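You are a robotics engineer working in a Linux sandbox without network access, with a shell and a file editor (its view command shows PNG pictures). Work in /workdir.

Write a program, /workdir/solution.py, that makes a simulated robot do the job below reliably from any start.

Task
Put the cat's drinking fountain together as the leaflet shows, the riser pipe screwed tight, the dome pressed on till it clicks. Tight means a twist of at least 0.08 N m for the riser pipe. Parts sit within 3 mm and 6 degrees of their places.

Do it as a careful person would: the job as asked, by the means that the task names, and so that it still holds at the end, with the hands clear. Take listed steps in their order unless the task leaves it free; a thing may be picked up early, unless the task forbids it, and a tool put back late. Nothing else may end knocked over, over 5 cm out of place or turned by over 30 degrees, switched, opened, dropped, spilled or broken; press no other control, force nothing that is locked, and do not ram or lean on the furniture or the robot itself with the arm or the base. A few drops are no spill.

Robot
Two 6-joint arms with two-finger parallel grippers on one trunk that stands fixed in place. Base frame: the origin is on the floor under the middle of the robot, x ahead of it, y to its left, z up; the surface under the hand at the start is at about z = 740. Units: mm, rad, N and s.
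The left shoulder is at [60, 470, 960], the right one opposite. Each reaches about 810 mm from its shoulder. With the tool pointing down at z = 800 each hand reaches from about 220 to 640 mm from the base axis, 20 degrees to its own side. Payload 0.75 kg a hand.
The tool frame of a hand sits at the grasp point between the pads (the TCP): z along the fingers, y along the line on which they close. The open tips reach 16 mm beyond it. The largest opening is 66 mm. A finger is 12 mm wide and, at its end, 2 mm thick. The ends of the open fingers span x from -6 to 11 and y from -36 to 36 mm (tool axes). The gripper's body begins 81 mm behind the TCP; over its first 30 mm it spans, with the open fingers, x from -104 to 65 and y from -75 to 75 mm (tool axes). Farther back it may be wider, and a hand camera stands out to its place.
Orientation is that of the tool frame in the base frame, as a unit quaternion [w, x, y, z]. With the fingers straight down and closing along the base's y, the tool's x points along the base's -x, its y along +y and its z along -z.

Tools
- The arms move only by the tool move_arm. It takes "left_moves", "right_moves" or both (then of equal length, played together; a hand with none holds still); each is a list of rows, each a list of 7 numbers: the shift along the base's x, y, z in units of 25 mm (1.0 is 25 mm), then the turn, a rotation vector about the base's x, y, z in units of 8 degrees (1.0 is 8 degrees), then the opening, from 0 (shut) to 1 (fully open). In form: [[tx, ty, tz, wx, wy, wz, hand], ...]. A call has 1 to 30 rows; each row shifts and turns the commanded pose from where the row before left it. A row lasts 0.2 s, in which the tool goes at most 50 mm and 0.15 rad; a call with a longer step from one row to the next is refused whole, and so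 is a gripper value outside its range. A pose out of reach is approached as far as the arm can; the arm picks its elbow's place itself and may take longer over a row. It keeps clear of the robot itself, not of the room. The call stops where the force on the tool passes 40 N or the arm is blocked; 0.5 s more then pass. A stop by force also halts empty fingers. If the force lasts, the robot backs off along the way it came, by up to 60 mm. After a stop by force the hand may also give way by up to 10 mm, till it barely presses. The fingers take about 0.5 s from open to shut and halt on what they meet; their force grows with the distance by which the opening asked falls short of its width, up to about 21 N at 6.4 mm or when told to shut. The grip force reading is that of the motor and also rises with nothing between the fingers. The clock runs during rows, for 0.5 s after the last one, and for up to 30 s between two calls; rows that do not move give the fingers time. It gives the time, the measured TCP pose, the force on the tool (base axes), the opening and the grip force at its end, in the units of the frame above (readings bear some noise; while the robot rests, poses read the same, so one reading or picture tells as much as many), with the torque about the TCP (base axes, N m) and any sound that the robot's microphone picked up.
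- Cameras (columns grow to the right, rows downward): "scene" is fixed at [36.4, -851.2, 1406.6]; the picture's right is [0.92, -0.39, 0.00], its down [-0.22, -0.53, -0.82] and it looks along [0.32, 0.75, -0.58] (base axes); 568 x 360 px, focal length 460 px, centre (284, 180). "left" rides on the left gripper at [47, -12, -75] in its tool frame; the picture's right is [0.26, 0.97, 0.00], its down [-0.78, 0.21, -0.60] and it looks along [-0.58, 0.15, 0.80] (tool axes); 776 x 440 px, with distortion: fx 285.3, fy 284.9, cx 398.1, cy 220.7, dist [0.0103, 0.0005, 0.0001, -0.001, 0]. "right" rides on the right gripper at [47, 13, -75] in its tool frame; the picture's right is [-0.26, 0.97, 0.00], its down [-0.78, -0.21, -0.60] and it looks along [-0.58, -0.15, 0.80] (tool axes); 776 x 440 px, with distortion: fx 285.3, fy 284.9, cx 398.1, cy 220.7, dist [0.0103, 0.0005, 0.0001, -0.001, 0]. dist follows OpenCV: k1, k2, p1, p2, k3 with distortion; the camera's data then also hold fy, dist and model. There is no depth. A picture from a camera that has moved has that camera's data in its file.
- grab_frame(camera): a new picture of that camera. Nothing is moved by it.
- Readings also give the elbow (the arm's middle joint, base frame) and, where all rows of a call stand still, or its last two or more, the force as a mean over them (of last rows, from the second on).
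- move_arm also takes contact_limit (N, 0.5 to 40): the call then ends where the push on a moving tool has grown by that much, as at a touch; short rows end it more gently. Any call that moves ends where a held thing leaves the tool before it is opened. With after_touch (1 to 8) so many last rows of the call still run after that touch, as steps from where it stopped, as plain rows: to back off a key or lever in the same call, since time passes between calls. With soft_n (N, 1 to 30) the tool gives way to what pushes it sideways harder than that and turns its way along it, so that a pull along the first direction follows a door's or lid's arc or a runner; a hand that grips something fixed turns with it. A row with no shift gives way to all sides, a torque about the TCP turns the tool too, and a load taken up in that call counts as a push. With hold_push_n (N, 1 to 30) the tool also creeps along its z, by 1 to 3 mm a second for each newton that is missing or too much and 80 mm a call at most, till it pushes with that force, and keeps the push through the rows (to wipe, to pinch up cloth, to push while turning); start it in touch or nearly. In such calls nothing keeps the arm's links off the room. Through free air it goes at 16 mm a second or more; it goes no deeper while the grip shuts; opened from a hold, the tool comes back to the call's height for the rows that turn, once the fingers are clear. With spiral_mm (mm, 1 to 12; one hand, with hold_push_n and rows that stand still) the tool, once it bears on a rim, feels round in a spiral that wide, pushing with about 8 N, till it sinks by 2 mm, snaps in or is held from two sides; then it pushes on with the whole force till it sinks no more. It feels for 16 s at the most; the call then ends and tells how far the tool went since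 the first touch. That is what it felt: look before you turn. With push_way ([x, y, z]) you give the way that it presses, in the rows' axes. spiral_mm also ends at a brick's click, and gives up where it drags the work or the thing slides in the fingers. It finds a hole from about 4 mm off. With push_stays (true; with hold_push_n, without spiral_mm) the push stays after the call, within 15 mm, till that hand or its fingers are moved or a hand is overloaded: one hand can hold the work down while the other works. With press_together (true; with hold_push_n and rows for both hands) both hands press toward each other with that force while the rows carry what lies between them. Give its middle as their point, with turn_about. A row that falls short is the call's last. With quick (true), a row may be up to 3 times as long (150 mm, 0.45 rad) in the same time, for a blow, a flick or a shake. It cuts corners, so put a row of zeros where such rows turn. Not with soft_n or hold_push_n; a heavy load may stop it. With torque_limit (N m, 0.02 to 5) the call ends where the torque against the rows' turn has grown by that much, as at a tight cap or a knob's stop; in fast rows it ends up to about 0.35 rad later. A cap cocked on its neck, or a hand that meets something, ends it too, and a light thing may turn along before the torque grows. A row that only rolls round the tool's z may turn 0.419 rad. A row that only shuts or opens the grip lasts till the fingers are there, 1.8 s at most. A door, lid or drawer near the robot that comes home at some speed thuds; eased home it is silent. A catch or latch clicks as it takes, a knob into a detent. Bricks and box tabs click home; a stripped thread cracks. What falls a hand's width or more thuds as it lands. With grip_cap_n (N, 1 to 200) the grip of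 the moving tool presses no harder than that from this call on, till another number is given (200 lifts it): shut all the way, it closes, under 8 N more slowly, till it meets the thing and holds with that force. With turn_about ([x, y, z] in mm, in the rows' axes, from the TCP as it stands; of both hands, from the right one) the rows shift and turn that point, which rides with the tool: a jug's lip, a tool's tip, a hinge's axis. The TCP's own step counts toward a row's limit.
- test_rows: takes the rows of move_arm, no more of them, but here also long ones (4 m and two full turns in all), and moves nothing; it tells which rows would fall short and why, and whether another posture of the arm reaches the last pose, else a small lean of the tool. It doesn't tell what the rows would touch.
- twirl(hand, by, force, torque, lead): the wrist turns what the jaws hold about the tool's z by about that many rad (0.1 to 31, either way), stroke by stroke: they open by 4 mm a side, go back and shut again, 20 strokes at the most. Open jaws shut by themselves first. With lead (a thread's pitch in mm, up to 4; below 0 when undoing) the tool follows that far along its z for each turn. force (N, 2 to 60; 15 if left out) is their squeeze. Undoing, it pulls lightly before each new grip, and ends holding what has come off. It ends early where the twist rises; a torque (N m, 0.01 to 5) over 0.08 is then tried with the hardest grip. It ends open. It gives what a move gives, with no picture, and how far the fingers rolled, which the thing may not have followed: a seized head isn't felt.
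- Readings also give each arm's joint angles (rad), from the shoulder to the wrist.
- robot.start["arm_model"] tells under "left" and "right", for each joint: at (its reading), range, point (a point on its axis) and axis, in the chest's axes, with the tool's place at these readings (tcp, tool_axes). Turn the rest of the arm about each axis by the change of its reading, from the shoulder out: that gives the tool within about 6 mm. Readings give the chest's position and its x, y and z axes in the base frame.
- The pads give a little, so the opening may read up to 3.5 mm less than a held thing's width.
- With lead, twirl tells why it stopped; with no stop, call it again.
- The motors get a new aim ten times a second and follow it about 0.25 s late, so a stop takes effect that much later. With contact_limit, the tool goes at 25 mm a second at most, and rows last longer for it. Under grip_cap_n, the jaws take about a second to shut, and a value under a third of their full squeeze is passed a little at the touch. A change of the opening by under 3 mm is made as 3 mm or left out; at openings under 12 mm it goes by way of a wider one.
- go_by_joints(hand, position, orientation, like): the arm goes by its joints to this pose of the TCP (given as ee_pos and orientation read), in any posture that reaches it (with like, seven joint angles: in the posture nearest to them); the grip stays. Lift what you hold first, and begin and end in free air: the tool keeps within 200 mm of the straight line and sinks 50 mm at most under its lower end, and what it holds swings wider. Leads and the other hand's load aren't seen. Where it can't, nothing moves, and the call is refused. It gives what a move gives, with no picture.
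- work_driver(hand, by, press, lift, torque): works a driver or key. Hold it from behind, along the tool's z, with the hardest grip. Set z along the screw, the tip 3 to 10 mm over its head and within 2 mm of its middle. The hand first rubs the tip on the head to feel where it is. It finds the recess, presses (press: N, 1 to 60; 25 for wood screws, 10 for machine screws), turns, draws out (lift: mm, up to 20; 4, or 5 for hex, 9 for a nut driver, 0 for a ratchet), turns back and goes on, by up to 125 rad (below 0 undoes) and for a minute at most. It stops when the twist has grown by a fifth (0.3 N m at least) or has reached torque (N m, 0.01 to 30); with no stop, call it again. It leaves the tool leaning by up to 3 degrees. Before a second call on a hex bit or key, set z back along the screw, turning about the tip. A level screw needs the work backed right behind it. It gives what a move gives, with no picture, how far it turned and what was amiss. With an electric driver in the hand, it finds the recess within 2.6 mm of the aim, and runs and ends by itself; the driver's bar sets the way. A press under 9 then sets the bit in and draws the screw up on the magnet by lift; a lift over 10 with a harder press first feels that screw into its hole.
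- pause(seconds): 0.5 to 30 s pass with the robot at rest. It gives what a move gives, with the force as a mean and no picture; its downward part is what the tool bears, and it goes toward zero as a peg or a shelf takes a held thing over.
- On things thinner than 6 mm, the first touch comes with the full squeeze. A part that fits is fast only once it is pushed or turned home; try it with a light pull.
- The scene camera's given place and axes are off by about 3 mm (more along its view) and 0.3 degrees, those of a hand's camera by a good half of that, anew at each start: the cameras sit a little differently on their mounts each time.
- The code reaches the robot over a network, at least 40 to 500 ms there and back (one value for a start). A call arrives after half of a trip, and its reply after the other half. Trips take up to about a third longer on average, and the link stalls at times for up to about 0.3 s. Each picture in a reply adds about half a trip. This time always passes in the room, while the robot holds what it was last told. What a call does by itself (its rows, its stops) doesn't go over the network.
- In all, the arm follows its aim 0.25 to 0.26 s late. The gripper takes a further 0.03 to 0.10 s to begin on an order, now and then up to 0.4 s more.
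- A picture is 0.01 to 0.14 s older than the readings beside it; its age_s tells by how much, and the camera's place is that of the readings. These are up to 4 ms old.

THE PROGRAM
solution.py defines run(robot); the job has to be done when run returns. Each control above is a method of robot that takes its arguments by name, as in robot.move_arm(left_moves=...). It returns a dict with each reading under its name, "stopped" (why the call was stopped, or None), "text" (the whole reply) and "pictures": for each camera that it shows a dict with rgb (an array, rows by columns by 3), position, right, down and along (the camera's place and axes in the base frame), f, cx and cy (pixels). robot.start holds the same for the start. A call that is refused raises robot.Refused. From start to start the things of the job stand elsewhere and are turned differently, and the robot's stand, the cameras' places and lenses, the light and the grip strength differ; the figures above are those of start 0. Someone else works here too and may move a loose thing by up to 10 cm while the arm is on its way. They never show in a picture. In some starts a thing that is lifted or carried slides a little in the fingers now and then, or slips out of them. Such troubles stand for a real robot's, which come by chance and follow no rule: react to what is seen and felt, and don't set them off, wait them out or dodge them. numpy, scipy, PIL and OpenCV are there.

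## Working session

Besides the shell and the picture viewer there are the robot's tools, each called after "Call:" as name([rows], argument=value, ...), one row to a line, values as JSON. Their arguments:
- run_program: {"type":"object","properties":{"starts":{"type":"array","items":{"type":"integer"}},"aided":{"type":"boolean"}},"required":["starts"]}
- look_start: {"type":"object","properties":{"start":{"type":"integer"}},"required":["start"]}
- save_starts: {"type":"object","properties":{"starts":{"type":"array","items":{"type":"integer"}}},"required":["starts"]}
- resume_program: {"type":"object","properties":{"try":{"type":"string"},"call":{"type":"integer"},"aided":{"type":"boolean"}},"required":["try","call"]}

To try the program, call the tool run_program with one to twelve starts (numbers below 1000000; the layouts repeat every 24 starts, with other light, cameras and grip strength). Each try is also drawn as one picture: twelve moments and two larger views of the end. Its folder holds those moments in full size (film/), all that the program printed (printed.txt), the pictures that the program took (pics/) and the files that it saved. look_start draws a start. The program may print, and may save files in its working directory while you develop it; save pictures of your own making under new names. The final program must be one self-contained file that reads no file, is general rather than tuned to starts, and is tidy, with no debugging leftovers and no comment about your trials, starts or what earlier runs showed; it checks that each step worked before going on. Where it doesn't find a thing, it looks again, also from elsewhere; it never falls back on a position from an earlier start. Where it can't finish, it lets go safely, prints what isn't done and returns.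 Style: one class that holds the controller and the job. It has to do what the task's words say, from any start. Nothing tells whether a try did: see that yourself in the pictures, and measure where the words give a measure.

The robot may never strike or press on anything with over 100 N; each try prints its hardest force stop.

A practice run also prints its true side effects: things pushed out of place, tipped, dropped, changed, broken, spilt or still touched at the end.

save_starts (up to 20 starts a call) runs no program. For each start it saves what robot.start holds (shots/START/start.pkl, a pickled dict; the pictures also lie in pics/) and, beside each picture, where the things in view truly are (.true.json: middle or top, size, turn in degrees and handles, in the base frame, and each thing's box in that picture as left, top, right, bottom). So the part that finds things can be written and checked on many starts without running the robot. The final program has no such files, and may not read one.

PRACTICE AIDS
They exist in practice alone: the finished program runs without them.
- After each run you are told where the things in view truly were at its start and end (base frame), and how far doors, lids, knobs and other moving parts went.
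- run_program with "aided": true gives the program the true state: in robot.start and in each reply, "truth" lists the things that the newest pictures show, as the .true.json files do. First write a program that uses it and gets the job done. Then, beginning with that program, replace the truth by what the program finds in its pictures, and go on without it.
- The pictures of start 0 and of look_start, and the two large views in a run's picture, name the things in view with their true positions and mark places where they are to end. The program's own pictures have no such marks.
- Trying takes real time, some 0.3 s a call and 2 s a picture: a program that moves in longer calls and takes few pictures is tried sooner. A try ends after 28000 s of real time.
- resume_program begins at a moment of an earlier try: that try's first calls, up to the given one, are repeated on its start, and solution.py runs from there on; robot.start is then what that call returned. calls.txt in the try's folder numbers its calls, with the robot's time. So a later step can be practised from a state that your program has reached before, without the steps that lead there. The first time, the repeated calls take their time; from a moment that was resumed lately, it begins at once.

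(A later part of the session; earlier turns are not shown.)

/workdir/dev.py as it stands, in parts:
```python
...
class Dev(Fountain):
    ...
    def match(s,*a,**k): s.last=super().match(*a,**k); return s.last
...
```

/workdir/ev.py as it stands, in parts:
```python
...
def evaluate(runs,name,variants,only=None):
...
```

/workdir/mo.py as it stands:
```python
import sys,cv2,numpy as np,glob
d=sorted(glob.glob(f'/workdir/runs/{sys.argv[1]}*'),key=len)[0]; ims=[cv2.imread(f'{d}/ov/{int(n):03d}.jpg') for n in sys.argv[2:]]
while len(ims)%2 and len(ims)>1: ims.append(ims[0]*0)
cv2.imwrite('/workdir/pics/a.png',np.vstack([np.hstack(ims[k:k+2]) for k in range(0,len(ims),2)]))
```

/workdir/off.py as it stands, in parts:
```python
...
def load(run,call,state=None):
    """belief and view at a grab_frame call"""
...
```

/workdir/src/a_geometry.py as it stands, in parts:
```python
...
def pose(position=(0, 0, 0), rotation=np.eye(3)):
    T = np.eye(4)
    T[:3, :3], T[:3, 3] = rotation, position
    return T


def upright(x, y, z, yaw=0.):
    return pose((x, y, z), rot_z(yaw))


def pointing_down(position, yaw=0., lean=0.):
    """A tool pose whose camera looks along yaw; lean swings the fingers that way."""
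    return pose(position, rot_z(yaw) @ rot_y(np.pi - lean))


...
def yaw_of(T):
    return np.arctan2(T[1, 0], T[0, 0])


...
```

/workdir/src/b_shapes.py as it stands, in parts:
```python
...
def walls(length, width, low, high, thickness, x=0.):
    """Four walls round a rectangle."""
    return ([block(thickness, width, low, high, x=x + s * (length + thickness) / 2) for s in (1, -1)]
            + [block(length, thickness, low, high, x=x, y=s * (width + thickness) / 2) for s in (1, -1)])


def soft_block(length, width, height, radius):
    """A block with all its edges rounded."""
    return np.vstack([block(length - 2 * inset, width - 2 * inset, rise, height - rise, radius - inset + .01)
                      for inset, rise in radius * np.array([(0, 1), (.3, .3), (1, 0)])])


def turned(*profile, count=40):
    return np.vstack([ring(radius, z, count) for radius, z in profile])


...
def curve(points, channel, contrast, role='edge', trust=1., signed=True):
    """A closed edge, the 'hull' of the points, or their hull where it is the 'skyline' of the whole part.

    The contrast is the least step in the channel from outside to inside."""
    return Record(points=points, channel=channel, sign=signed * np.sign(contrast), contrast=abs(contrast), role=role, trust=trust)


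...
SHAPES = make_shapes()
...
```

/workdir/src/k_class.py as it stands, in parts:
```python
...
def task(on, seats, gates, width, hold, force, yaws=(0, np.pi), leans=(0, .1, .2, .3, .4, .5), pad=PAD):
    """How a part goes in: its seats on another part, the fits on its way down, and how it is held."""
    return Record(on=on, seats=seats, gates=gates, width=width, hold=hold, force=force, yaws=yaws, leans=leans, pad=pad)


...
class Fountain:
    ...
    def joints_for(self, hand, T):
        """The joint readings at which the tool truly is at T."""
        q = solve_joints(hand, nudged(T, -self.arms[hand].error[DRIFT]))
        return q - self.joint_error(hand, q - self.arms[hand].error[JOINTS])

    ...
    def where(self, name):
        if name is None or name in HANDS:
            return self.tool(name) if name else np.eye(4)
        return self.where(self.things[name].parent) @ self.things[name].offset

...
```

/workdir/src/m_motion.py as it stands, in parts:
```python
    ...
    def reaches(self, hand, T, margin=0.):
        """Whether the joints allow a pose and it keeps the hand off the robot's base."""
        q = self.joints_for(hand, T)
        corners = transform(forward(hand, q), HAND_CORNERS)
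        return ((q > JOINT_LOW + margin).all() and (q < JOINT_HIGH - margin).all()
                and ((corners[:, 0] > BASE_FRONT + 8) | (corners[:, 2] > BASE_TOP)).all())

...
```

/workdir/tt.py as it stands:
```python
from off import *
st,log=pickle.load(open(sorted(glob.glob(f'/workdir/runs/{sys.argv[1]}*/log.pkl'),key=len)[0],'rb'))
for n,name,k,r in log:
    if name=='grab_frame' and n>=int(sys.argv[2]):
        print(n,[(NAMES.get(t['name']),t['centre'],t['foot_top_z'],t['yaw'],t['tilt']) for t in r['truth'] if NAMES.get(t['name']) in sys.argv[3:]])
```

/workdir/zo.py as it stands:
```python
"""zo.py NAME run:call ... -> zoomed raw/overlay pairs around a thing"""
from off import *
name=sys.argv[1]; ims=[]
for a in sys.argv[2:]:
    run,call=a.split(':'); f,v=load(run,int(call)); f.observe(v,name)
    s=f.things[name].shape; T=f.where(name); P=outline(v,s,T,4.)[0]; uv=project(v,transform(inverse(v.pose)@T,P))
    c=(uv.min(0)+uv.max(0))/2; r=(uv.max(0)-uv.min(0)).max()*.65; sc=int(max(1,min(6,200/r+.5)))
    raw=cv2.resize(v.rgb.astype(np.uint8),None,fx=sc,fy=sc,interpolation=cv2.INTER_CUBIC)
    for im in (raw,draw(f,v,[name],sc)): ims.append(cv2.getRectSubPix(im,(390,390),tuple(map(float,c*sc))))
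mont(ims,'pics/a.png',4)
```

```bash
cd /workdir && awk '/=== put pump at call 55/,/=== put pump at call 79/' runs/032_start21/log.txt | cut -c1-170; python tt.py 032_start21 60 pump basin | head -6; grep -A3 "=== deck\|=== filter 1" runs/032_start21/log.txt; grep -B4 "=== filter 1\|=== pump" runs/032_start21/log.txt
```

```text
=== put pump at call 55, t 109.4
   [56] left at [320.7  -5.2 809.4] miss [ 2.9  0.4  1.4 -0.4  0.   0.3] gap 35.3 F [1.0, -2.3, 1.3] t 115.3 
   [57] left saw basin:180/0.79 saucer:63/1.00 pump:108/0.74 S 5 cam [ 0.  -0.   0.3  0.1  0.  -0. ]
    tuck pump 10 0
   [58] left at [316.1  -2.5 796.7] miss [-0.4  0.6 -2.5  0.2  0.1 -0.1] gap 35.3 F [5.0, -8.3, -3.6] t 117.6 
   [59] left saw basin:171/0.90 saucer:58/0.98 pump:108/0.72 S 5 cam [-0.1  0.   0.5  0.1  0.   0. ]
   [60] left at [315.8  -3.4 789.2] miss [-0.6 -0.3 -0.1 -0.2  0.3  0.4] gap 35.3 F [0.5, -2.2, 1.5] t 119.7 
   [61] left at [316.4   1.  787.8] miss [ 0.9  0.3 -1.5  0.   0.2  0.2] gap 35.3 F [6.4, -12.6, -4.6] t 121.4 
   [62] left at [318.1  -5.  784.4] miss [0.5 0.8 1.1 0.4 0.1 0.2] gap 35.3 F [-2.9, 6.2, -0.2] t 123.8 
   [63] left at [318.4  -5.9 780.9] miss [ 0.7 -0.2  1.1  0.1 -0.  -0. ] gap 35.3 F [0.4, -2.7, 0.4] t 125.3 
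   [64] left saw basin:181/0.87 saucer:20/0.95 pump:108/0.80 S 4 cam [ 0.   0.1  0.2  0.1 -0.   0. ]
      pump off seat [ 0.4  0.4  3.1  0.2  0.4 -0.1]
   [65] left at [318.5  -5.6 779.3] miss [0.8 0.3 4.7 0.1 0.3 0.2] gap 35.3 F [2.2, -2.2, 8.2] t 127.2 
   [66] left grip 43 gap 43.1 0.1
   [67] left at [320.   -7.2 822.3] miss [ 1.1 -0.6  0.   0.1 -0.1  0.2] gap 43.1 F [0.4, -0.2, -3.6] t 130.1 
   [68] left at [320.2  -8.4 847. ] miss [ 0.1 -1.1 -0.3 -0.1  0.2  0. ] gap 66.1 F [-1.3, 0.1, -3.9] t 131.6 
   [69] left saw basin:217/0.76 saucer:85/0.96 S 2 cam [-0.3 -0.1  0.   0.   0.  -0. ]
   [69] left saw pump:87/0.78 S 8 cam [-0.   0.   0.1 -0.  -0.   0. ]
      pump off seat [-1.3  2.2 -0.8  4.4  2.5 -0.1]
   plan pump right cost 18 lean 0.0 seat [0. 0. 6.] 3.14 room 17.3 25.4
   [70] left at [289.5 400.2 991.7] miss [-0.6  0.2  2.  -0.1 -1.   0.1] gap 66.1 F [3.7, -1.8, 0.1] t 137.9 
   [71] right at [322.5  -1.3 823.4] miss [ 0.7 -1.4  1.2  0.3 -0.1 -0.4] gap 66.1 F [-0.1, -0.8, 2.0] t 142.5 
   [72] right saw basin:230/0.86 saucer:81/1.00 S 9 cam [-0.1 -0.1  1.1 -0.   0.2 -0. ]
   [72] right saw pump:105/0.79 S 14 cam [-0.  0. -0. -0.  0. -0.]
   [73] right at [322.4   0.4 793.5] miss [ 0.  -0.9  1.5 -0.1 -0.   0.1] gap 52.1 F [0.6, 0.9, 1.4] t 144.7 
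   [74] right saw basin:176/0.64 saucer:19/1.00 S 4 cam [ 0.2  0.6 -0.2 -0.   0.1 -0. ]
   [74] right saw pump:139/0.88 S 2 cam [ 0.  0. -0.  0. -0. -0.]
   [75] right at [321.3  -0.6 779.1] miss [-0.8 -1.   0.4 -0.1 -0.   0.2] gap 52.1 F [-4.1, -9.7, 1.6] t 147.2 
   [76] right grip 0 gap 35.3 25.9
   [77] right at [320.7  -1.3 801.4] miss [-0.9 -0.9 -2.3 -0.   0.1  0. ] gap 35.3 F [0.7, 1.0, -4.9] t 150.7 
   [78] right at [320.   -2.2 828.1] miss [-0.8 -0.9 -3.2 -0.3  0.2  0.2] gap 35.3 F [-0.2, -0.5, -5.0] t 152.4 
   [79] right saw basin:190/0.94 saucer:101/1.00 S 3 cam [ 0.1 -0.2  0.4 -0.   0.1  0. ]
   [79] right saw pump:113/0.68 S 1 cam [ 0. -0.  0.  0. -0.  0.]
      truth basin [315.0, -6.0, 771.0] [740.0, 802.0] -122.0 0 err [ 4.4  3.2 -0.1] 0.3
      truth pump [314.0, -8.0, 816.0] [795.0, 837.0] -122.0 0 err [4.1 3.3 1.2] 0.9
=== put pump at call 79, t 152.4
64 [('basin', [315.0, -6.0, 771.0], [740.0, 802.0], -122.0, 0), ('pump', [315.0, -6.0, 769.0], [747.0, 790.0], -122.0, 2)]
69 [('basin', [315.0, -6.0, 771.0], [740.0, 802.0], -122.0, 0), ('pump', [315.0, -6.0, 766.0], [746.0, 787.0], -122.0, 0)]
72 [('basin', [315.0, -6.0, 771.0], [740.0, 802.0], -122.0, 0), ('pump', [315.0, -6.0, 766.0], [746.0, 787.0], -122.0, 0)]
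74 [('basin', [315.0, -6.0, 771.0], [740.0, 802.0], -122.0, 0), ('pump', [315.0, -6.0, 766.0], [746.0, 787.0], -122.0, 0)]
79 [('basin', [315.0, -6.0, 771.0], [740.0, 802.0], -122.0, 0), ('pump', [314.0, -8.0, 816.0], [795.0, 837.0], -122.0, 0)]
81 [('basin', [315.0, -6.0, 771.0], [740.0, 802.0], -122.0, 0), ('pump', [316.0, -8.0, 796.0], [775.0, 817.0], -123.0, 1)]
=== deck at call 269, t 476.2
   plan deck left cost 21 lean 0.0 seat [ 0.  0. 42.] 3.14 room 50 9.3
   [270] right at [ 292.5 -398.4  991.6] miss [ 2.4  1.4  1.6  0.7 -0.9 -0. ] gap 65.5 F [4.6, 2.0, 1.4] t 480.8 
   [271] left at [323.   -3.3 905.5] miss [ 1.5  1.1 -0.3  0.2  0.   0.7] gap 65.8 F [1.0, -1.3, 3.0] t 485.0 
--
=== filter 1 at call 311, t 542.0
I can't reach the filter 1
   [312] left grip 66.0 gap 66.1 0.1
   [313] left at [289.6 400.3 991.5] miss [-0.5  0.3  1.6  0.1 -0.3 -0.1] gap 66.1 F [3.8, -2.5, 2.2] t 547.6 
   [44] right at [300.5  -2.4 902.3] miss [ 0.4  1.4  2.4  0.4 -0.1  0.2] gap 66.1 F [-6.3, -11.5, -0.2] t 90.3 
   [45] right saw basin:324/0.85 saucer:66/0.97 foam 1:21/0.95 pump:22/1.00 spacer:44/0.89 S 9 cam [-0.2  0.2  0.7 -0.   0.1 -0. ]
      truth basin [315.0, -6.0, 771.0] [740.0, 802.0] -122.0 0 err [ 5.   3.3 -0. ] 0.4
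      truth pump [488.0, 302.0, 764.0] [744.0, 785.0] -81.0 0 err [ 0.9  6.2 -0.4] 1.2
=== pump at call 45, t 90.3
--
      deck off seat [-0.2  0.2  1.2  0.2  0.2  0.1]
      truth pipe [315.0, -6.0, 826.0] [778.0, 873.0] 112.0 0 err [3.8 3.8 1.8] -83.9
      truth deck [315.0, -5.0, 790.0] [782.0, 799.0] -122.0 0 err [3.6 2.9 1. ] 0.5
      truth filter 1 [451.0, 477.0, 751.0] [744.0, 759.0] -92.0 0 err [-2.3  5.1  0.9] 1.0
=== filter 1 at call 311, t 542.0
```

```bash
cd /workdir && for d in runs/031_start* runs/032_start*; do echo "$(basename $d): $(awk '/=== put pipe/,/twist/' $d/log.txt | grep 'pipe off seat' | sed -E 's/.*\[ *//; s/\]//' | awk '{printf "(%s,%s,%s) ",$1,$2,$3}' | cut -c1-220)"; done; python mo.py 032_start6 124 126 129 143
```

```text
031_start1: (0.9,-0.4,12.4) (0.9,0.7,4.5) 
031_start22: (0.9,-0.5,14.9) (0.3,1.1,4.3) 
031_start3: (1.2,-0.3,14.9) (2.1,0.8,7.5) (0.8,-1.3,12.) (0.2,-0.7,13.7) (0.5,-0.4,3.7) 
031_start7: (-0.4,-2.1,14.5) (0.9,0.4,14.5) (0.9,-0.9,3.8) 
032_start10: 
032_start11: (0.,-1.6,15.4) (0.4,-0.3,15.) (-0.2,-1.7,2.6) 
032_start14: (0.9,-1.2,12.) (1.8,0.9,4.) 
032_start2: (1.8,-0.5,16.5) (1.4,-0.9,14.3) (0.6,-0.7,14.1) (0.5,0.3,3.7) 
032_start20: (-0.4,0.4,13.1) (0.4,0.6,6.7) (-1.9,0.3,12.3) (-1.9,0.2,12.7) (-0.1,0.4,14.5) (0.4,0.6,7.3) (-0.,-0.3,14.1) (0.3,-0.6,3.6) 
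032_start21: (-0.6,0.4,13.1) (0.3,1.,3.8) 
032_start25: (-0.7,-2.2,12.1) (-0.6,0.8,14.9) (0.3,0.8,4.7) 
032_start4: (1.3,0.5,15.7) (0.3,-0.3,4.4) 
032_start5: (-0.1,-2.,10.4) (-1.3,-2.4,12.5) (1.,-0.9,14.6) (0.5,-0.,2.9) 
032_start6: (1.8,1.6,16.5) (-0.6,0.2,14.4) (-1.1,-1.3,9.4) (1.8,3.7,13.3) (0.5,0.4,14.2) (1.,1.5,11.5) (-0.1,-0.6,13.6) (5.2,4.7,12.3) (2.4,-0.5,12.3) (-2.3,-4.6,13.6) (0.2,0.,13.7) (1.5,1.8,13.9) (0.6,-0.7,14.4) (2.5,1.4,13.8) 
032_start8: (-1.2,-1.,14.7) (0.1,2.1,13.7) (-0.7,1.2,13.9) (0.5,-0.5,2.7) 
032_start9: 
```

View /workdir/pics/a.png

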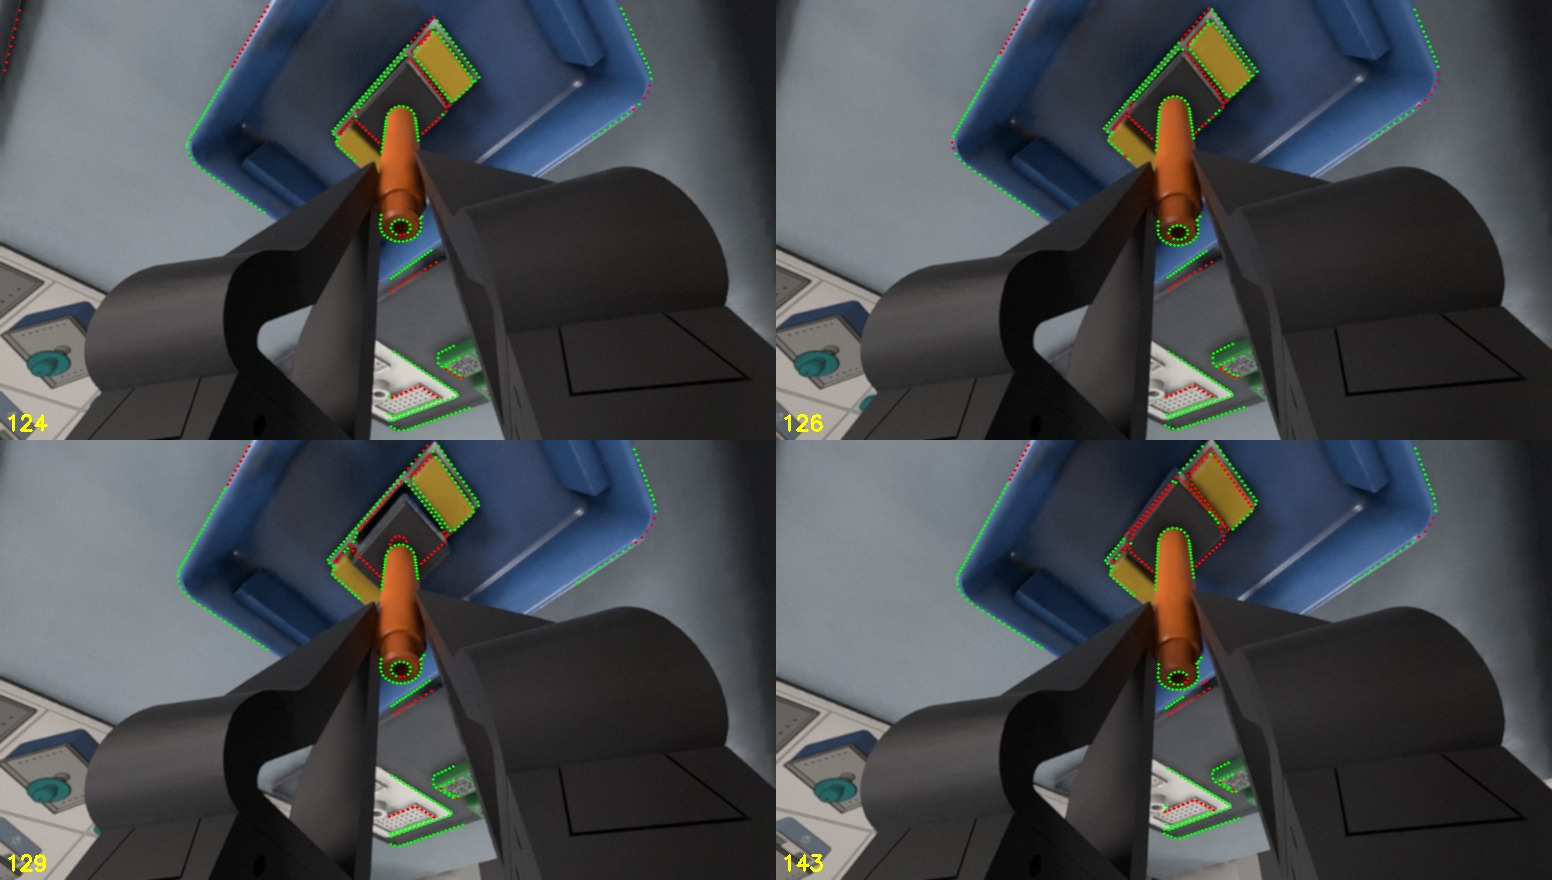

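```bash
cd /workdir && cat sub.py && python zo.py pump 032_start10:34 032_start6:34 032_start2:43 032_start21:69 032_start9:40 032_start6:124 2>&1 | tail -3
```

```text
def sub(p,a,b):
    p=p if '/' in p or p.endswith('.py') else __import__('glob').glob(f'/workdir/src/{p}_*.py')[0]
    s=open(p).read(); assert s.count(a)==1,(p,a,s.count(a)); open(p,'w').write(s.replace(a,b))
```

View /workdir/pics/a.png

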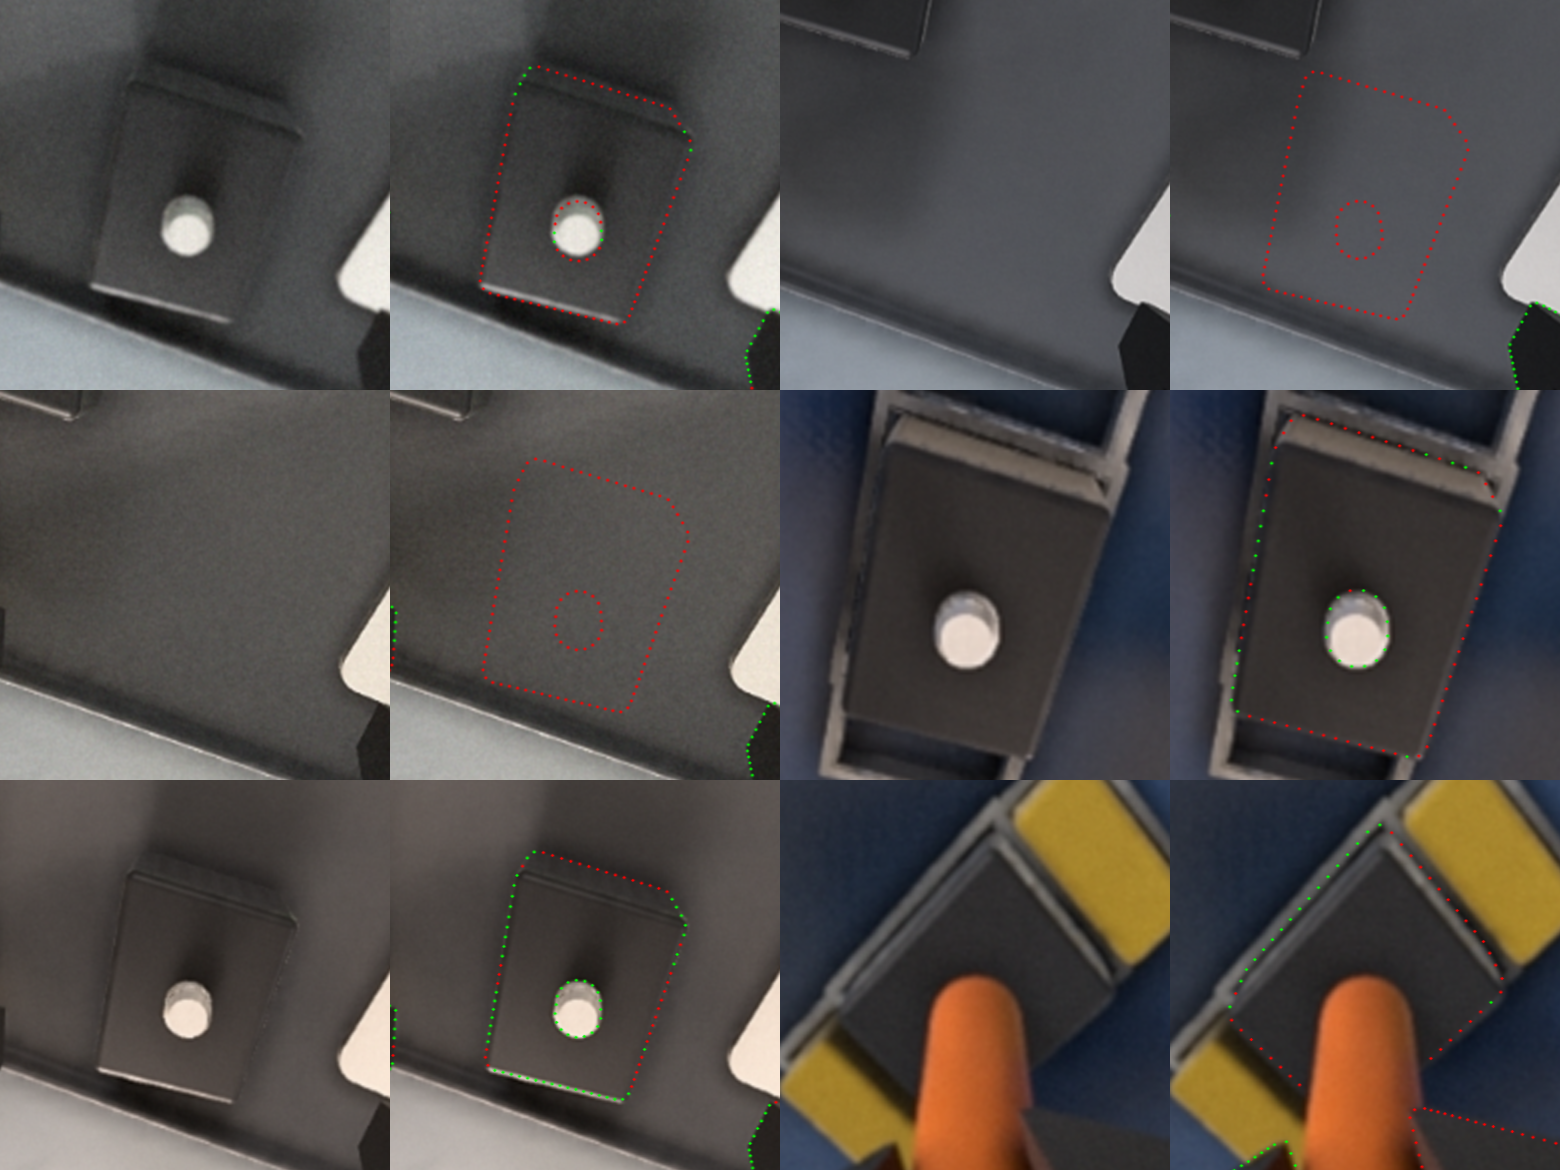

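```bash
cd /workdir && cat > t13.py <<'E'
from ev import *
pump, stud = soft_block(44, 36, 32.4, 2.7), turned((4.8, 32), (4.8, 40), (4.3, 41))
def S(*curves): s=Record(**vars(SHAPES['pump'])); s.curves=list(curves); return s
b=SHAPES['basin']; 
extra=walls(45.1,37.1,6,16,2.9)+[w for s in (1,-1) for w in walls(17.1,35.1,6,16,3,34.55*s)]
b.solids=b.solids+[np.unique(ConvexHull(s).equations.round(3), axis=0) for s in extra]
st=curve(stud,'light',12,'hull')
V=[SHAPES['pump'],S(curve(pump,'light',1.5,'skyline',signed=False),st,st,st),S(curve(pump,'light',1.0,'skyline',signed=False,trust=.5),st,st,st),
   S(curve(pump,'light',-2,'skyline'),st,st,st)]
evaluate(sys.argv[1:],'pump',V)
E
(OMP_NUM_THREADS=1 python t13.py 032_start10 032_start21 032_start4 > /tmp/a.txt &  OMP_NUM_THREADS=1 python t13.py 032_start5 032_start25 032_start14 032_start8 > /tmp/b.txt; wait); cat /tmp/a.txt /tmp/b.txt
```

```text
032_start10 34      0.40 S 29 -10.4  3.8 -0.3 | 0.73 S 28 -10.2  3.4  0.5 | 0.71 S 26 -10.3  3.5  0.2 | 0.61 S 30 -10.4  3.6 -0.3
032_start10 36      0.28 S 24 -11.0  4.3  0.1 | 0.78 S 20 -10.2  2.8  0.3 | 0.78 S 21 -10.3  2.9  0.2 | 0.41 S 21  -9.9  1.7  0.2
032_start10 40      0.38 S 16 -10.1  3.4 -0.3 | 0.76 S 17 -10.0  2.8  0.3 | 0.67 S 15  -9.9  2.9 -0.0 | 0.57 S 18  -9.9  2.9 -0.5
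032_start10 42      0.30 S  4 -10.5  4.6 -0.0 | 0.81 S  4 -10.3  2.9  0.1 | 0.85 S  4 -10.3  2.9  0.0 | 0.42 S  3 -10.4  3.0 -0.0
032_start10 46      0.37 S  8 -10.1  3.4 -0.2 | 0.65 S  8  -9.9  2.9  0.2 | 0.74 S  7  -9.9  3.0  0.0 | 0.54 S  8  -9.9  3.0 -0.2
032_start10 48      0.33 S  5 -11.6  4.6  0.1 | 0.81 S  2  -9.8  2.8  0.1 | 0.81 S  2  -9.9  2.8  0.1 | 0.35 S  2 -10.0  2.8  0.0
032_start10 52      0.41 S  4  -9.9  3.2 -0.4 | 0.70 S  4  -9.8  2.8  0.2 | 0.71 S  3  -9.8  2.8 -0.0 | 0.60 S  6  -9.7  2.9 -0.5
032_start10 54      0.33 S  3 -10.8  4.3 -0.0 | 0.82 S  3 -10.0  2.7  0.1 | 0.82 S  3 -10.1  2.7  0.0 | 0.41 S  2 -10.2  2.8 -0.0
032_start10 58      0.40 S  3  -9.8  3.2 -0.3 | 0.76 S  4  -9.8  2.8  0.4 | 0.71 S  2  -9.8  2.8  0.1 | 0.60 S  3  -9.7  2.8 -0.3
032_start10 60      0.35 S  4 -10.8  4.3  0.0 | 0.81 S  2  -9.9  2.7  0.1 | 0.83 S  2 -10.0  2.7  0.1 | 0.39 S  2 -10.1  2.7  0.0
032_start21 48      0.50 S  4   0.9  5.7 -1.1 | 0.84 S  6   0.8  5.7  0.7 | 0.86 S  3   0.8  5.6  0.2 | 0.69 S  6   0.9  5.5 -1.1
032_start21 50      0.75 S  4   1.0  5.7 -0.5 | 0.88 S 10   1.1  5.4  0.2 | 0.87 S  6   1.0  5.4 -0.1 | 0.83 S  6   1.0  5.7 -0.5
032_start21 55 held 0.95 S  4   1.3  5.5 -0.1 | 0.93 S  4   1.3  5.5 -0.1 | 0.95 S  4   1.2  5.5 -0.2 | 0.93 S  4   1.3  5.5 -0.1
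032_start21 57 held 0.74 S  5   4.5  3.3  0.4 | 0.95 S  8   4.7  3.2  1.8 | 0.95 S  4   4.7  3.1  1.3 | 0.81 S  6   4.4  3.2  0.3
032_start21 59 held 0.72 S  5   6.6 -0.3  6.5 | 0.97 S 14   6.4 -0.4  7.7 | 0.88 S  4   6.6 -0.6  6.7 | 0.79 S  4   6.6 -0.4  6.4
032_start21 64 held 0.79 S  4   5.0  3.3  2.0 | 0.85 S  4   4.9  3.3  2.0 | 0.84 S  4   5.0  3.2  1.8 | 0.85 S  5   4.9  3.2  1.9
032_start21 69      0.61 S  5   4.6  4.2  0.8 | 0.94 S  4   4.6  3.2  2.3 | 0.94 S  4   4.7  3.1  2.1 | 0.61 S  3   4.8  3.5  1.4
032_start21 72      0.75 S  9   4.0  5.3  0.0 | 0.95 S 16   4.2  5.1  0.2 | 0.94 S 12   4.0  5.1  0.2 | 0.81 S 14   4.1  5.0  0.1
032_start21 74      0.54 S  7   6.6  8.0 -0.7 | 0.71 S  6   6.8  8.5  0.7 | 0.78 S 10   6.8  8.0  1.0 | 0.57 S  6   6.7  8.1  0.2
032_start21 79 held 0.68 S  5   4.1  3.3  1.1 | 0.89 S  5   3.8  3.0  1.4 | 0.88 S  5   3.9  3.0  1.4 | 0.75 S  5   4.2  3.3  1.1
032_start21 81 held 0.63 S  2   4.4  3.8  0.7 | 0.90 S  3   4.2  3.7  0.8 | 0.92 S  3   4.3  3.7  0.7 | 0.74 S  2   4.5  3.8  0.6
032_start21 83 held 0.56 S  2   2.7  7.1  6.6 | 0.80 S  1   2.7  7.3  6.6 | 0.83 S  1   2.8  7.3  6.4 | 0.68 S  1   2.8  7.2  6.5
032_start21 88 held 0.90 S  6   4.9  3.2  1.3 | 0.98 S  6   4.7  3.2  1.4 | 0.97 S  6   4.8  3.2  1.3 | 0.92 S  6   5.0  3.3  1.2
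032_start21 93      0.70 S  6   3.3  3.5  2.6 | 0.87 S  7   3.2  3.6  3.0 | 0.85 S  4   3.8  3.4  2.4 | 0.77 S  8   3.2  3.8  2.4
032_start21 95      0.77 S  4   2.8  2.9  3.1 | 0.97 S  6   2.9  3.1  3.5 | 0.97 S  4   2.9  2.9  3.5 | 0.86 S  5   2.8  3.0  3.0
032_start21 97      0.78 S 12   3.2  2.9  2.2 | 0.92 S 14   3.4  2.9  2.2 | 0.93 S 12   3.4  2.8  2.2 | 0.88 S 17   3.4  2.8  2.0
032_start21 102 held 0.65 S  5   3.3  3.4  0.8 | 0.92 S  4   3.2  3.3  0.9 | 0.92 S  4   3.2  3.3  0.9 | 0.76 S  6   3.4  3.6  0.6
032_start21 104 held 0.69 S  4   4.5  3.7  1.6 | 0.91 S  4   4.5  3.5  1.7 | 0.92 S  4   4.5  3.5  1.7 | 0.79 S  4   4.6  3.7  1.5
032_start21 106 held 0.65 S  1   3.2  6.5  6.3 | 0.84 S  1   3.2  6.6  6.3 | 0.87 S  1   3.3  6.6  6.2 | 0.76 S  1   3.3  6.6  6.2
032_start21 111 held 0.83 S  4   4.4  3.1  1.7 | 0.92 S  4   4.3  3.1  1.7 | 0.90 S  3   4.4  3.2  1.6 | 0.86 S  4   4.5  3.2  1.6
032_start21 116      0.67 S  5   4.0  4.0  2.0 | 0.76 S  4   4.3  4.0  1.8 | 0.83 S  2   4.6  3.5  1.3 | 0.77 S  8   3.7  4.3  2.0
032_start4 33      0.78 S  4   1.2 -0.5  0.1 | 0.96 S  5   1.2 -0.5  0.4 | 0.96 S  4   1.2 -0.5  0.2 | 0.85 S  4   1.2 -0.5  0.1
032_start4 35      0.82 S  2   1.2 -0.5  0.2 | 0.99 S  3   1.2 -0.4  0.4 | 0.99 S  3   1.2 -0.5  0.3 | 0.87 S  2   1.2 -0.4  0.2
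032_start4 42 held 0.98 S  1   1.1 -0.2  0.1 | 0.96 S  1   1.1 -0.2  0.1 | 0.96 S  1   1.1 -0.2  0.0 | 0.96 S  1   1.1 -0.2  0.1
032_start4 44 held 0.55 S 12   2.2 -0.8  1.0 | 0.91 S 14   1.6 -0.6  1.9 | 0.89 S 12   1.8 -0.7  1.6 | 0.69 S 12   2.1 -0.8  0.7
032_start4 46 held 0.54 S  5   4.4 -3.9  5.6 | 0.89 S  8   3.7 -3.5  6.9 | 0.94 S  7   3.8 -3.6  6.8 | 0.69 S  6   4.5 -3.9  5.4
032_start4 51 held 0.86 S  9   2.3 -1.0  1.6 | 0.92 S  9   2.0 -1.2  1.9 | 0.92 S  8   2.1 -1.2  1.8 | 0.88 S 10   2.4 -0.9  1.5
032_start4 56      0.53 S  4   2.3 -1.8  1.3 | 0.99 S  9   1.6 -1.2  3.1 | 0.99 S  7   1.9 -1.2  2.7 | 0.66 S  5   2.2 -1.9  1.5
032_start5 34      0.66 S  5   5.2 -1.8 -0.4 | 0.91 S  5   5.2 -2.2  0.2 | 0.89 S  4   5.2 -2.1  0.0 | 0.77 S  7   5.2 -2.0 -0.4
032_start5 36      0.85 S  2   5.2 -1.8 -0.3 | 0.89 S  5   5.1 -2.1  0.1 | 0.91 S  3   5.1 -2.1  0.0 | 0.89 S  3   5.2 -1.9 -0.3
032_start5 41 held 0.92 S  2   5.2 -1.3  0.4 | 0.92 S  3   5.2 -1.3  0.3 | 0.92 S  3   5.2 -1.3  0.3 | 0.92 S  3   5.2 -1.3  0.3
032_start5 43 held 0.69 S  5   4.7 -1.6  0.9 | 0.88 S  9   4.5 -1.6  2.1 | 0.87 S  6   4.7 -1.7  1.7 | 0.71 S  6   4.9 -1.8  0.6
032_start5 45 held 0.70 S  3   8.1 -4.6  6.3 | 0.94 S 13   7.6 -4.5  7.6 | 0.94 S  8   7.8 -4.7  7.2 | 0.77 S  3   8.3 -4.8  6.2
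032_start5 50 held 0.92 S  5   5.0 -2.1  0.9 | 0.97 S  4   4.5 -1.8  1.1 | 0.95 S  4   4.7 -2.0  0.9 | 0.94 S  6   5.0 -2.2  0.7
032_start5 55      0.76 S  4   3.6 -0.4  2.0 | 0.99 S  6   3.8 -1.9  2.9 | 0.95 S  5   3.8 -2.1  2.3 | 0.79 S  6   3.3 -1.0  1.6
032_start25 76      0.43 S  5  -2.5  2.2 -0.0 | 0.77 S  6  -2.4  1.4  0.4 | 0.79 S  5  -2.4  1.5  0.3 | 0.56 S  5  -2.3  1.6  0.1
032_start25 78      0.39 S  3  -2.9  2.6  0.1 | 0.76 S  3  -2.4  1.4  0.3 | 0.78 S  3  -2.4  1.5  0.2 | 0.50 S  3  -2.4  1.6  0.2
032_start25 82      0.46 S  6  -2.6  2.0 -0.4 | 0.73 S  5  -2.6  1.4  0.2 | 0.71 S  4  -2.5  1.5  0.0 | 0.63 S  5  -2.5  1.5 -0.3
032_start25 84      0.35 S  3  -3.3  3.2 -0.0 | 0.80 S  3  -2.4  1.2  0.0 | 0.80 S  3  -2.4  1.3  0.0 | 0.45 S  3  -2.5  1.4 -0.0
032_start25 88      0.49 S  4  -2.7  2.0 -0.3 | 0.72 S  4  -2.6  1.4  0.3 | 0.74 S  3  -2.6  1.5  0.1 | 0.63 S  3  -2.6  1.6 -0.2
032_start25 90      0.75 S  3  -2.4  1.8 -0.4 | 0.87 S  6  -2.5  1.5  0.2 | 0.83 S  3  -2.5  1.5  0.0 | 0.80 S  3  -2.4  1.7 -0.2
032_start25 95 held 0.89 S  3  -2.5  2.4 -0.5 | 0.86 S  4  -2.5  2.4 -0.5 | 0.87 S  3  -2.5  2.4 -0.5 | 0.88 S  3  -2.5  2.4 -0.5
032_start25 97 held 0.67 S  5  -2.3  1.8  1.6 | 0.92 S  5  -2.7  1.4  2.1 | 0.92 S  4  -2.7  1.4  2.1 | 0.76 S  6  -2.4  1.8  1.7
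032_start25 99 held 0.63 S  0   1.0 -1.9  7.5 | 0.90 S  1   0.8 -1.8  7.7 | 0.90 S  1   0.8 -1.9  7.7 | 0.74 S  1   0.9 -1.9  7.6
032_start25 104 held 0.64 S  5  -2.7  1.5  2.4 | 0.80 S  7  -2.9  1.4  2.7 | 0.79 S  6  -2.8  1.5  2.5 | 0.78 S  5  -2.7  1.5  2.5
032_start25 109      0.64 S  5  -1.6  1.8 -0.1 | 0.87 S  2  -1.8  1.0  0.9 | 0.87 S  1  -1.8  1.0  1.1 | 0.83 S  2  -2.0  1.1  0.9
032_start14 52      0.49 S  8   2.2  0.1  0.2 | 0.89 S  7   2.0 -0.4  1.3 | 0.89 S  5   2.0 -0.5  1.0 | 0.56 S  6   2.1 -0.6  0.6
032_start14 54      0.79 S  6   2.2 -0.4  0.0 | 0.97 S  6   2.1 -0.6  0.7 | 0.98 S  5   2.1 -0.6  0.6 | 0.77 S  5   2.2 -0.6  0.2
032_start14 60 held 0.95 S  2   2.3  0.0  0.4 | 0.94 S  3   2.3  0.1  0.3 | 0.95 S  3   2.3  0.0  0.4 | 0.94 S  3   2.3  0.1  0.3
032_start14 62 held 0.65 S 13   2.6 -0.3  0.2 | 0.88 S 16   2.4 -0.4  1.8 | 0.86 S 11   2.6 -0.6  1.1 | 0.72 S 13   2.6 -0.5  0.1
032_start14 64 held 0.70 S  2   4.1 -4.3  5.5 | 0.94 S 19   3.6 -4.1  7.1 | 0.80 S  2   4.2 -4.6  5.7 | 0.76 S  2   4.1 -4.4  5.4
032_start14 69 held 0.76 S  6   2.6 -1.0  0.8 | 0.85 S  7   2.6 -1.0  0.9 | 0.83 S  6   2.6 -1.1  0.8 | 0.84 S  7   2.7 -1.1  0.8
032_start14 74      0.56 S  3   1.7 -0.8  0.7 | 0.95 S  9   2.2 -0.9  2.8 | 0.95 S  5   2.3 -1.1  2.0 | 0.66 S  6   1.6 -0.7  1.1
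032_start8 38      0.75 S  5  -1.9  8.7 -0.1 | 0.96 S  7  -1.8  8.2  0.4 | 0.96 S  5  -1.9  8.3  0.2 | 0.85 S  5  -1.9  8.5 -0.1
032_start8 40      0.82 S  2  -1.9  8.6  0.0 | 0.92 S  8  -1.9  8.2  0.4 | 0.94 S  5  -1.9  8.2  0.2 | 0.90 S  3  -1.9  8.5  0.0
032_start8 47 held 0.96 S  5  -1.4  8.9 -0.1 | 0.96 S  5  -1.4  8.9 -0.1 | 0.95 S  5  -1.4  8.9 -0.2 | 0.96 S  5  -1.4  8.9 -0.1
032_start8 49 held 0.76 S 11   0.6  5.7  0.9 | 1.00 S 10  -0.2  5.5  2.7 | 0.93 S  6   0.0  5.8  1.7 | 0.82 S 11   0.7  5.6  0.8
032_start8 51 held 0.69 S  4   1.0  0.8  6.1 | 0.95 S  5   0.8  1.0  6.2 | 0.92 S  4   0.9  0.9  6.1 | 0.76 S  4   1.1  0.7  6.0
032_start8 56 held 0.89 S  9   0.6  5.1  1.8 | 0.95 S 10   0.2  5.0  2.1 | 0.95 S  8   0.6  4.9  1.7 | 0.94 S 10   0.8  5.1  1.6
032_start8 61      0.72 S  7  -1.4  5.5  2.9 | 0.90 S  8  -0.6  5.2  3.3 | 0.90 S  5  -0.2  5.5  2.4 | 0.87 S  8  -1.4  5.3  2.8
```

```bash
cd /workdir && cat > t14.py <<'E'
import re,glob,numpy as np,collections
D=collections.defaultdict(list)
for f in sorted(glob.glob('runs/03[12]_start*/log.txt')):
    last=None
    for l in open(f):
        m=re.match(r'\s+(.*) off seat \[(.*)\]',l)
        if m: last=m.group(1),np.array(m.group(2).split(),float)
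        if l.startswith('===') and not l.startswith(('=== put','=== end')) and last: D[last[0].split()[0]].append(last[1]); last=None
np.set_printoptions(precision=1,suppress=True,linewidth=200)
for n,v in D.items():
    v=np.array(v); print(n,len(v),'lat',np.sort(np.hypot(*v.T[:2]))[-4:],'z',v[:,2].min(),np.median(v[:,2]),np.sort(v[:,2])[-3:],'tilt',np.sort(np.hypot(*v.T[3:5]))[-4:],'yaw',np.abs(v[:,5]).max())
E
python t14.py
```

```text
pump 14 lat [1.4 1.5 1.5 1.8] z 0.6 1.75 [2.7 2.8 2.9] tilt [1.5 1.7 2.  2. ] yaw 1.0
foam 28 lat [1.3 1.7 1.8 1.9] z -0.4 0.8500000000000001 [1.9 1.9 2.3] tilt [1.2 1.3 1.3 1.3] yaw 0.7
pipe 13 lat [0.8 1.  1.2 1.5] z -1.0 0.9 [1.7 1.9 2.5] tilt [1.4 1.7 2.6 2.7] yaw 0.4
deck 13 lat [0.9 0.9 1.1 1.2] z 0.4 1.1 [1.5 1.7 1.9] tilt [0.4 0.4 0.4 0.5] yaw 0.4
filter 23 lat [1.5 1.6 1.8 1.9] z -0.4 0.5 [0.8 0.9 1. ] tilt [0.8 0.8 0.8 0.9] yaw 0.3
dish 10 lat [0.8 1.2 1.2 1.3] z 0.0 1.05 [1.3 1.9 2. ] tilt [0.3 0.3 0.4 0.7] yaw 0.3
spacer 10 lat [1.  1.3 1.4 1.5] z -2.1 -0.5 [-0.2 -0.1 -0. ] tilt [0.4 0.5 0.5 0.7] yaw 0.4
saucer 10 lat [0.9 1.  1.1 1.6] z 0.4 1.25 [2.  2.1 2.5] tilt [0.5 0.6 0.6 0.6] yaw 0.3
dome 10 lat [0.8 0.8 0.9 0.9] z 1.1 1.5 [2.  2.4 2.6] tilt [0.4 0.5 0.7 0.8] yaw 0.4
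```

```bash
cd /workdir && cat > t15.py <<'E'
from off import *
np.set_printoptions(precision=2)
f,v=load('032_start21',311)
name='filter 1'; thing=f.things[name]; task=thing.task; start=f.where(name); base=f.where('deck')
print(start[:3,3],np.degrees(yaw_of(start)))
for yaw,lean in product(task.yaws,(0,.1,.18)+task.leans):
    grip = upright(0, 0, 0, yaw) @ pointing_down(task.hold, 0, lean) @ pose(-task.pad)
    print(round(yaw,2),lean,f.reaches('left',start@grip,.03),f.joints_for('left',start@grip),[ (f.reaches('left',base@upright(*p,t)@grip,.03)) for p in task.seats for t in (0,np.pi)])
E
OMP_NUM_THREADS=1 python t15.py; grep -h "plan filter" runs/03[12]_*/log.txt | sort | uniq -c | sort -rn | head -30
```

```text
[448.73 482.08 744.91] 89.05252730690518
1.57 0 False [ 0.    0.54  1.86  0.04  0.75 -3.07] [np.True_, np.True_, np.True_, np.True_]
1.57 0.1 False [ 0.    0.59  1.77  0.05  0.89 -3.08] [np.True_, np.False_, np.True_, np.True_]
1.57 0.18 False [-0.    0.63  1.69  0.05  1.01 -3.08] [np.True_, np.False_, np.True_, np.True_]
1.57 0.26 False [-0.    0.68  1.61  0.05  1.12 -3.08] [np.True_, np.False_, np.True_, np.True_]
1.57 0.35 False [-0.    0.73  1.51  0.05  1.25 -3.08] [np.True_, np.False_, np.True_, np.False_]
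1.57 0.45 False [-0.01  0.8   1.4   0.06  1.39 -3.09] [np.False_, np.False_, np.True_, np.False_]
-1.57 0 True [0.01 0.47 2.   0.04 0.68 0.08] [np.True_, np.True_, np.True_, np.True_]
-1.57 0.1 True [0.01 0.43 2.09 0.03 0.53 0.09] [np.False_, np.True_, np.True_, np.True_]
-1.57 0.18 True [0.01 0.4  2.15 0.02 0.42 0.1 ] [np.False_, np.True_, np.True_, np.True_]
-1.57 0.26 False [ 0.02  0.38  2.22 -0.01  0.29  0.13] [np.False_, np.True_, np.True_, np.True_]
-1.57 0.35 False [ 0.02  0.36  2.29 -0.1   0.15  0.23] [np.False_, np.True_, np.False_, np.True_]
-1.57 0.45 False [ 0.02  0.36  2.36 -2.22  0.04  2.34] [np.False_, np.False_, np.False_, np.True_]
      1    plan filter 2 left cost 74 lean 0.26 seat [-55.    0.    4.6] 3.14 room 0.4 0.7
      1    plan filter 2 left cost 71 lean 0.26 seat [55.   0.   4.6] 0.0 room 50 2.0
      1    plan filter 2 left cost 70 lean 0.26 seat [55.   0.   4.6] 0.0 room 50 2.0
      1    plan filter 2 left cost 70 lean 0.26 seat [-55.    0.    4.6] 0.0 room 27.5 2.0
      1    plan filter 2 left cost 69 lean 0.26 seat [55.   0.   4.6] 3.14 room 11.8 1.7
      1    plan filter 2 left cost 68 lean 0.26 seat [55.   0.   4.6] 0.0 room 57.5 1.7
      1    plan filter 2 left cost 67 lean 0.26 seat [55.   0.   4.6] 3.14 room 50 2.2
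      1    plan filter 2 left cost 63 lean 0.26 seat [-55.    0.    4.6] 0.0 room 50 1.7
      1    plan filter 2 left cost 63 lean 0.26 seat [-55.    0.    4.6] 0.0 room 50 1.6
      1    plan filter 2 left cost 62 lean 0.26 seat [-55.    0.    4.6] 0.0 room 50 1.7
      1    plan filter 2 left cost 62 lean 0.26 seat [-55.    0.    4.6] 0.0 room 50 1.6
      1    plan filter 2 left cost 61 lean 0.26 seat [55.   0.   4.6] 3.14 room 50 2.1
      1    plan filter 2 left cost 61 lean 0.26 seat [55.   0.   4.6] 0.0 room 50 2.2
      1    plan filter 2 left cost 61 lean 0.26 seat [55.   0.   4.6] 0.0 room 4.0 2.7
      1    plan filter 2 left cost 59 lean 0.26 seat [55.   0.   4.6] 0.0 room 50 2.2
      1    plan filter 2 left cost 58 lean 0.26 seat [55.   0.   4.6] 3.14 room 3.3 2.7
      1    plan filter 2 left cost 58 lean 0.26 seat [-55.    0.    4.6] 0.0 room 3.5 2.0
      1    plan filter 1 left cost 79 lean 0.26 seat [55.   0.   4.6] 0.0 room 0.1 1.5
      1    plan filter 1 left cost 71 lean 0.35 seat [-55.    0.    4.6] 3.14 room 7.8 2.4
      1    plan filter 1 left cost 69 lean 0.26 seat [-55.    0.    4.6] 0.0 room 1.3 1.4
      1    plan filter 1 left cost 67 lean 0.26 seat [55.   0.   4.6] 0.0 room 20.9 1.0
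      1    plan filter 1 left cost 66 lean 0.26 seat [-55.    0.    4.6] 3.14 room 21.0 2.2
      1    plan filter 1 left cost 66 lean 0.26 seat [-55.    0.    4.6] 3.14 room 20.9 2.2
      1    plan filter 1 left cost 66 lean 0.26 seat [-55.    0.    4.6] 0.0 room 93.2 1.6
      1    plan filter 1 left cost 65 lean 0.26 seat [-55.    0.    4.6] 3.14 room 34.0 2.2
      1    plan filter 1 left cost 63 lean 0.35 seat [55.   0.   4.6] 0.0 room 20.7 2.4
      1    plan filter 1 left cost 63 lean 0.26 seat [-55.    0.    4.6] 0.0 room 16.8 1.6
      1    plan filter 1 left cost 62 lean 0.35 seat [55.   0.   4.6] 3.14 room 13.5 2.4
      1    plan filter 1 left cost 62 lean 0.26 seat [55.   0.   4.6] 0.0 room 21.2 2.7
      1    plan filter 1 left cost 62 lean 0.26 seat [-55.    0.    4.6] 0.0 room 37.0 1.6
```

```bash
cd /workdir && cat > t16.py <<'E'
"""things that moved between pictures while no hand was near"""
import pickle,glob,sys,numpy as np
for d in sorted(sum([glob.glob(f'runs/{r}_start*') for r in sys.argv[1:]],[])):
    try: st,log=pickle.load(open(d+'/log.pkl','rb'))
    except Exception: continue
    first={}; out=[]
    gripped=set()
    for n,name,k,r in [(0,'grab_frame',0,st)]+log:
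        for h in ('left','right'):
            if h+'_grip_force' in r and r[h+'_grip_force']>2 and r[h+'_finger_gap']>1.5:
                p=np.array(r[h+'_ee_pos'])
                for key,c in first.items():
                    if np.hypot(*(p[:2]-c[:2]))<(115 if 'basin' in key else 40): gripped.add(key)
        if name!='grab_frame' or 'truth' not in r: continue
        for t in r['truth']:
            if t['name'] in('foam block','carbon filter'): continue
            c=np.array(t['centre']); key=t['name']
            if key in first and key not in gripped and np.linalg.norm(c-first[key])>8: out.append((n,key,first[key][:2].tolist(),c[:2].tolist(),t['yaw']))
            if key not in gripped: first[key]=c
    print(d,out)
E
python t16.py 031 032
```

```text
runs/031_start1 []
runs/031_start22 [(45, 'water pump', [481.0, 98.0], [475.0, 111.0], -88.0), (45, 'filter deck', [601.0, 177.0], [600.0, 185.0], -96.0), (45, 'filter tray', [533.0, 182.0], [531.0, 194.0], -97.0)]
runs/031_start3 [(30, 'water pump', [494.0, 125.0], [483.0, 137.0], -81.0), (30, 'filter tray', [536.0, 212.0], [529.0, 223.0], -90.0)]
runs/031_start7 []
runs/032_start10 []
runs/032_start11 []
runs/032_start14 []
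runs/032_start2 [(43, 'water pump', [535.0, 224.0], [482.0, 267.0], -82.0)]
runs/032_start20 []
runs/032_start21 []
runs/032_start25 [(46, 'fountain basin', [538.0, -28.0], [580.0, -77.0], -174.0)]
runs/032_start4 []
runs/032_start5 []
runs/032_start6 [(34, 'water pump', [485.0, 174.0], [442.0, 217.0], -81.0)]
runs/032_start8 []
runs/032_start9 []
```

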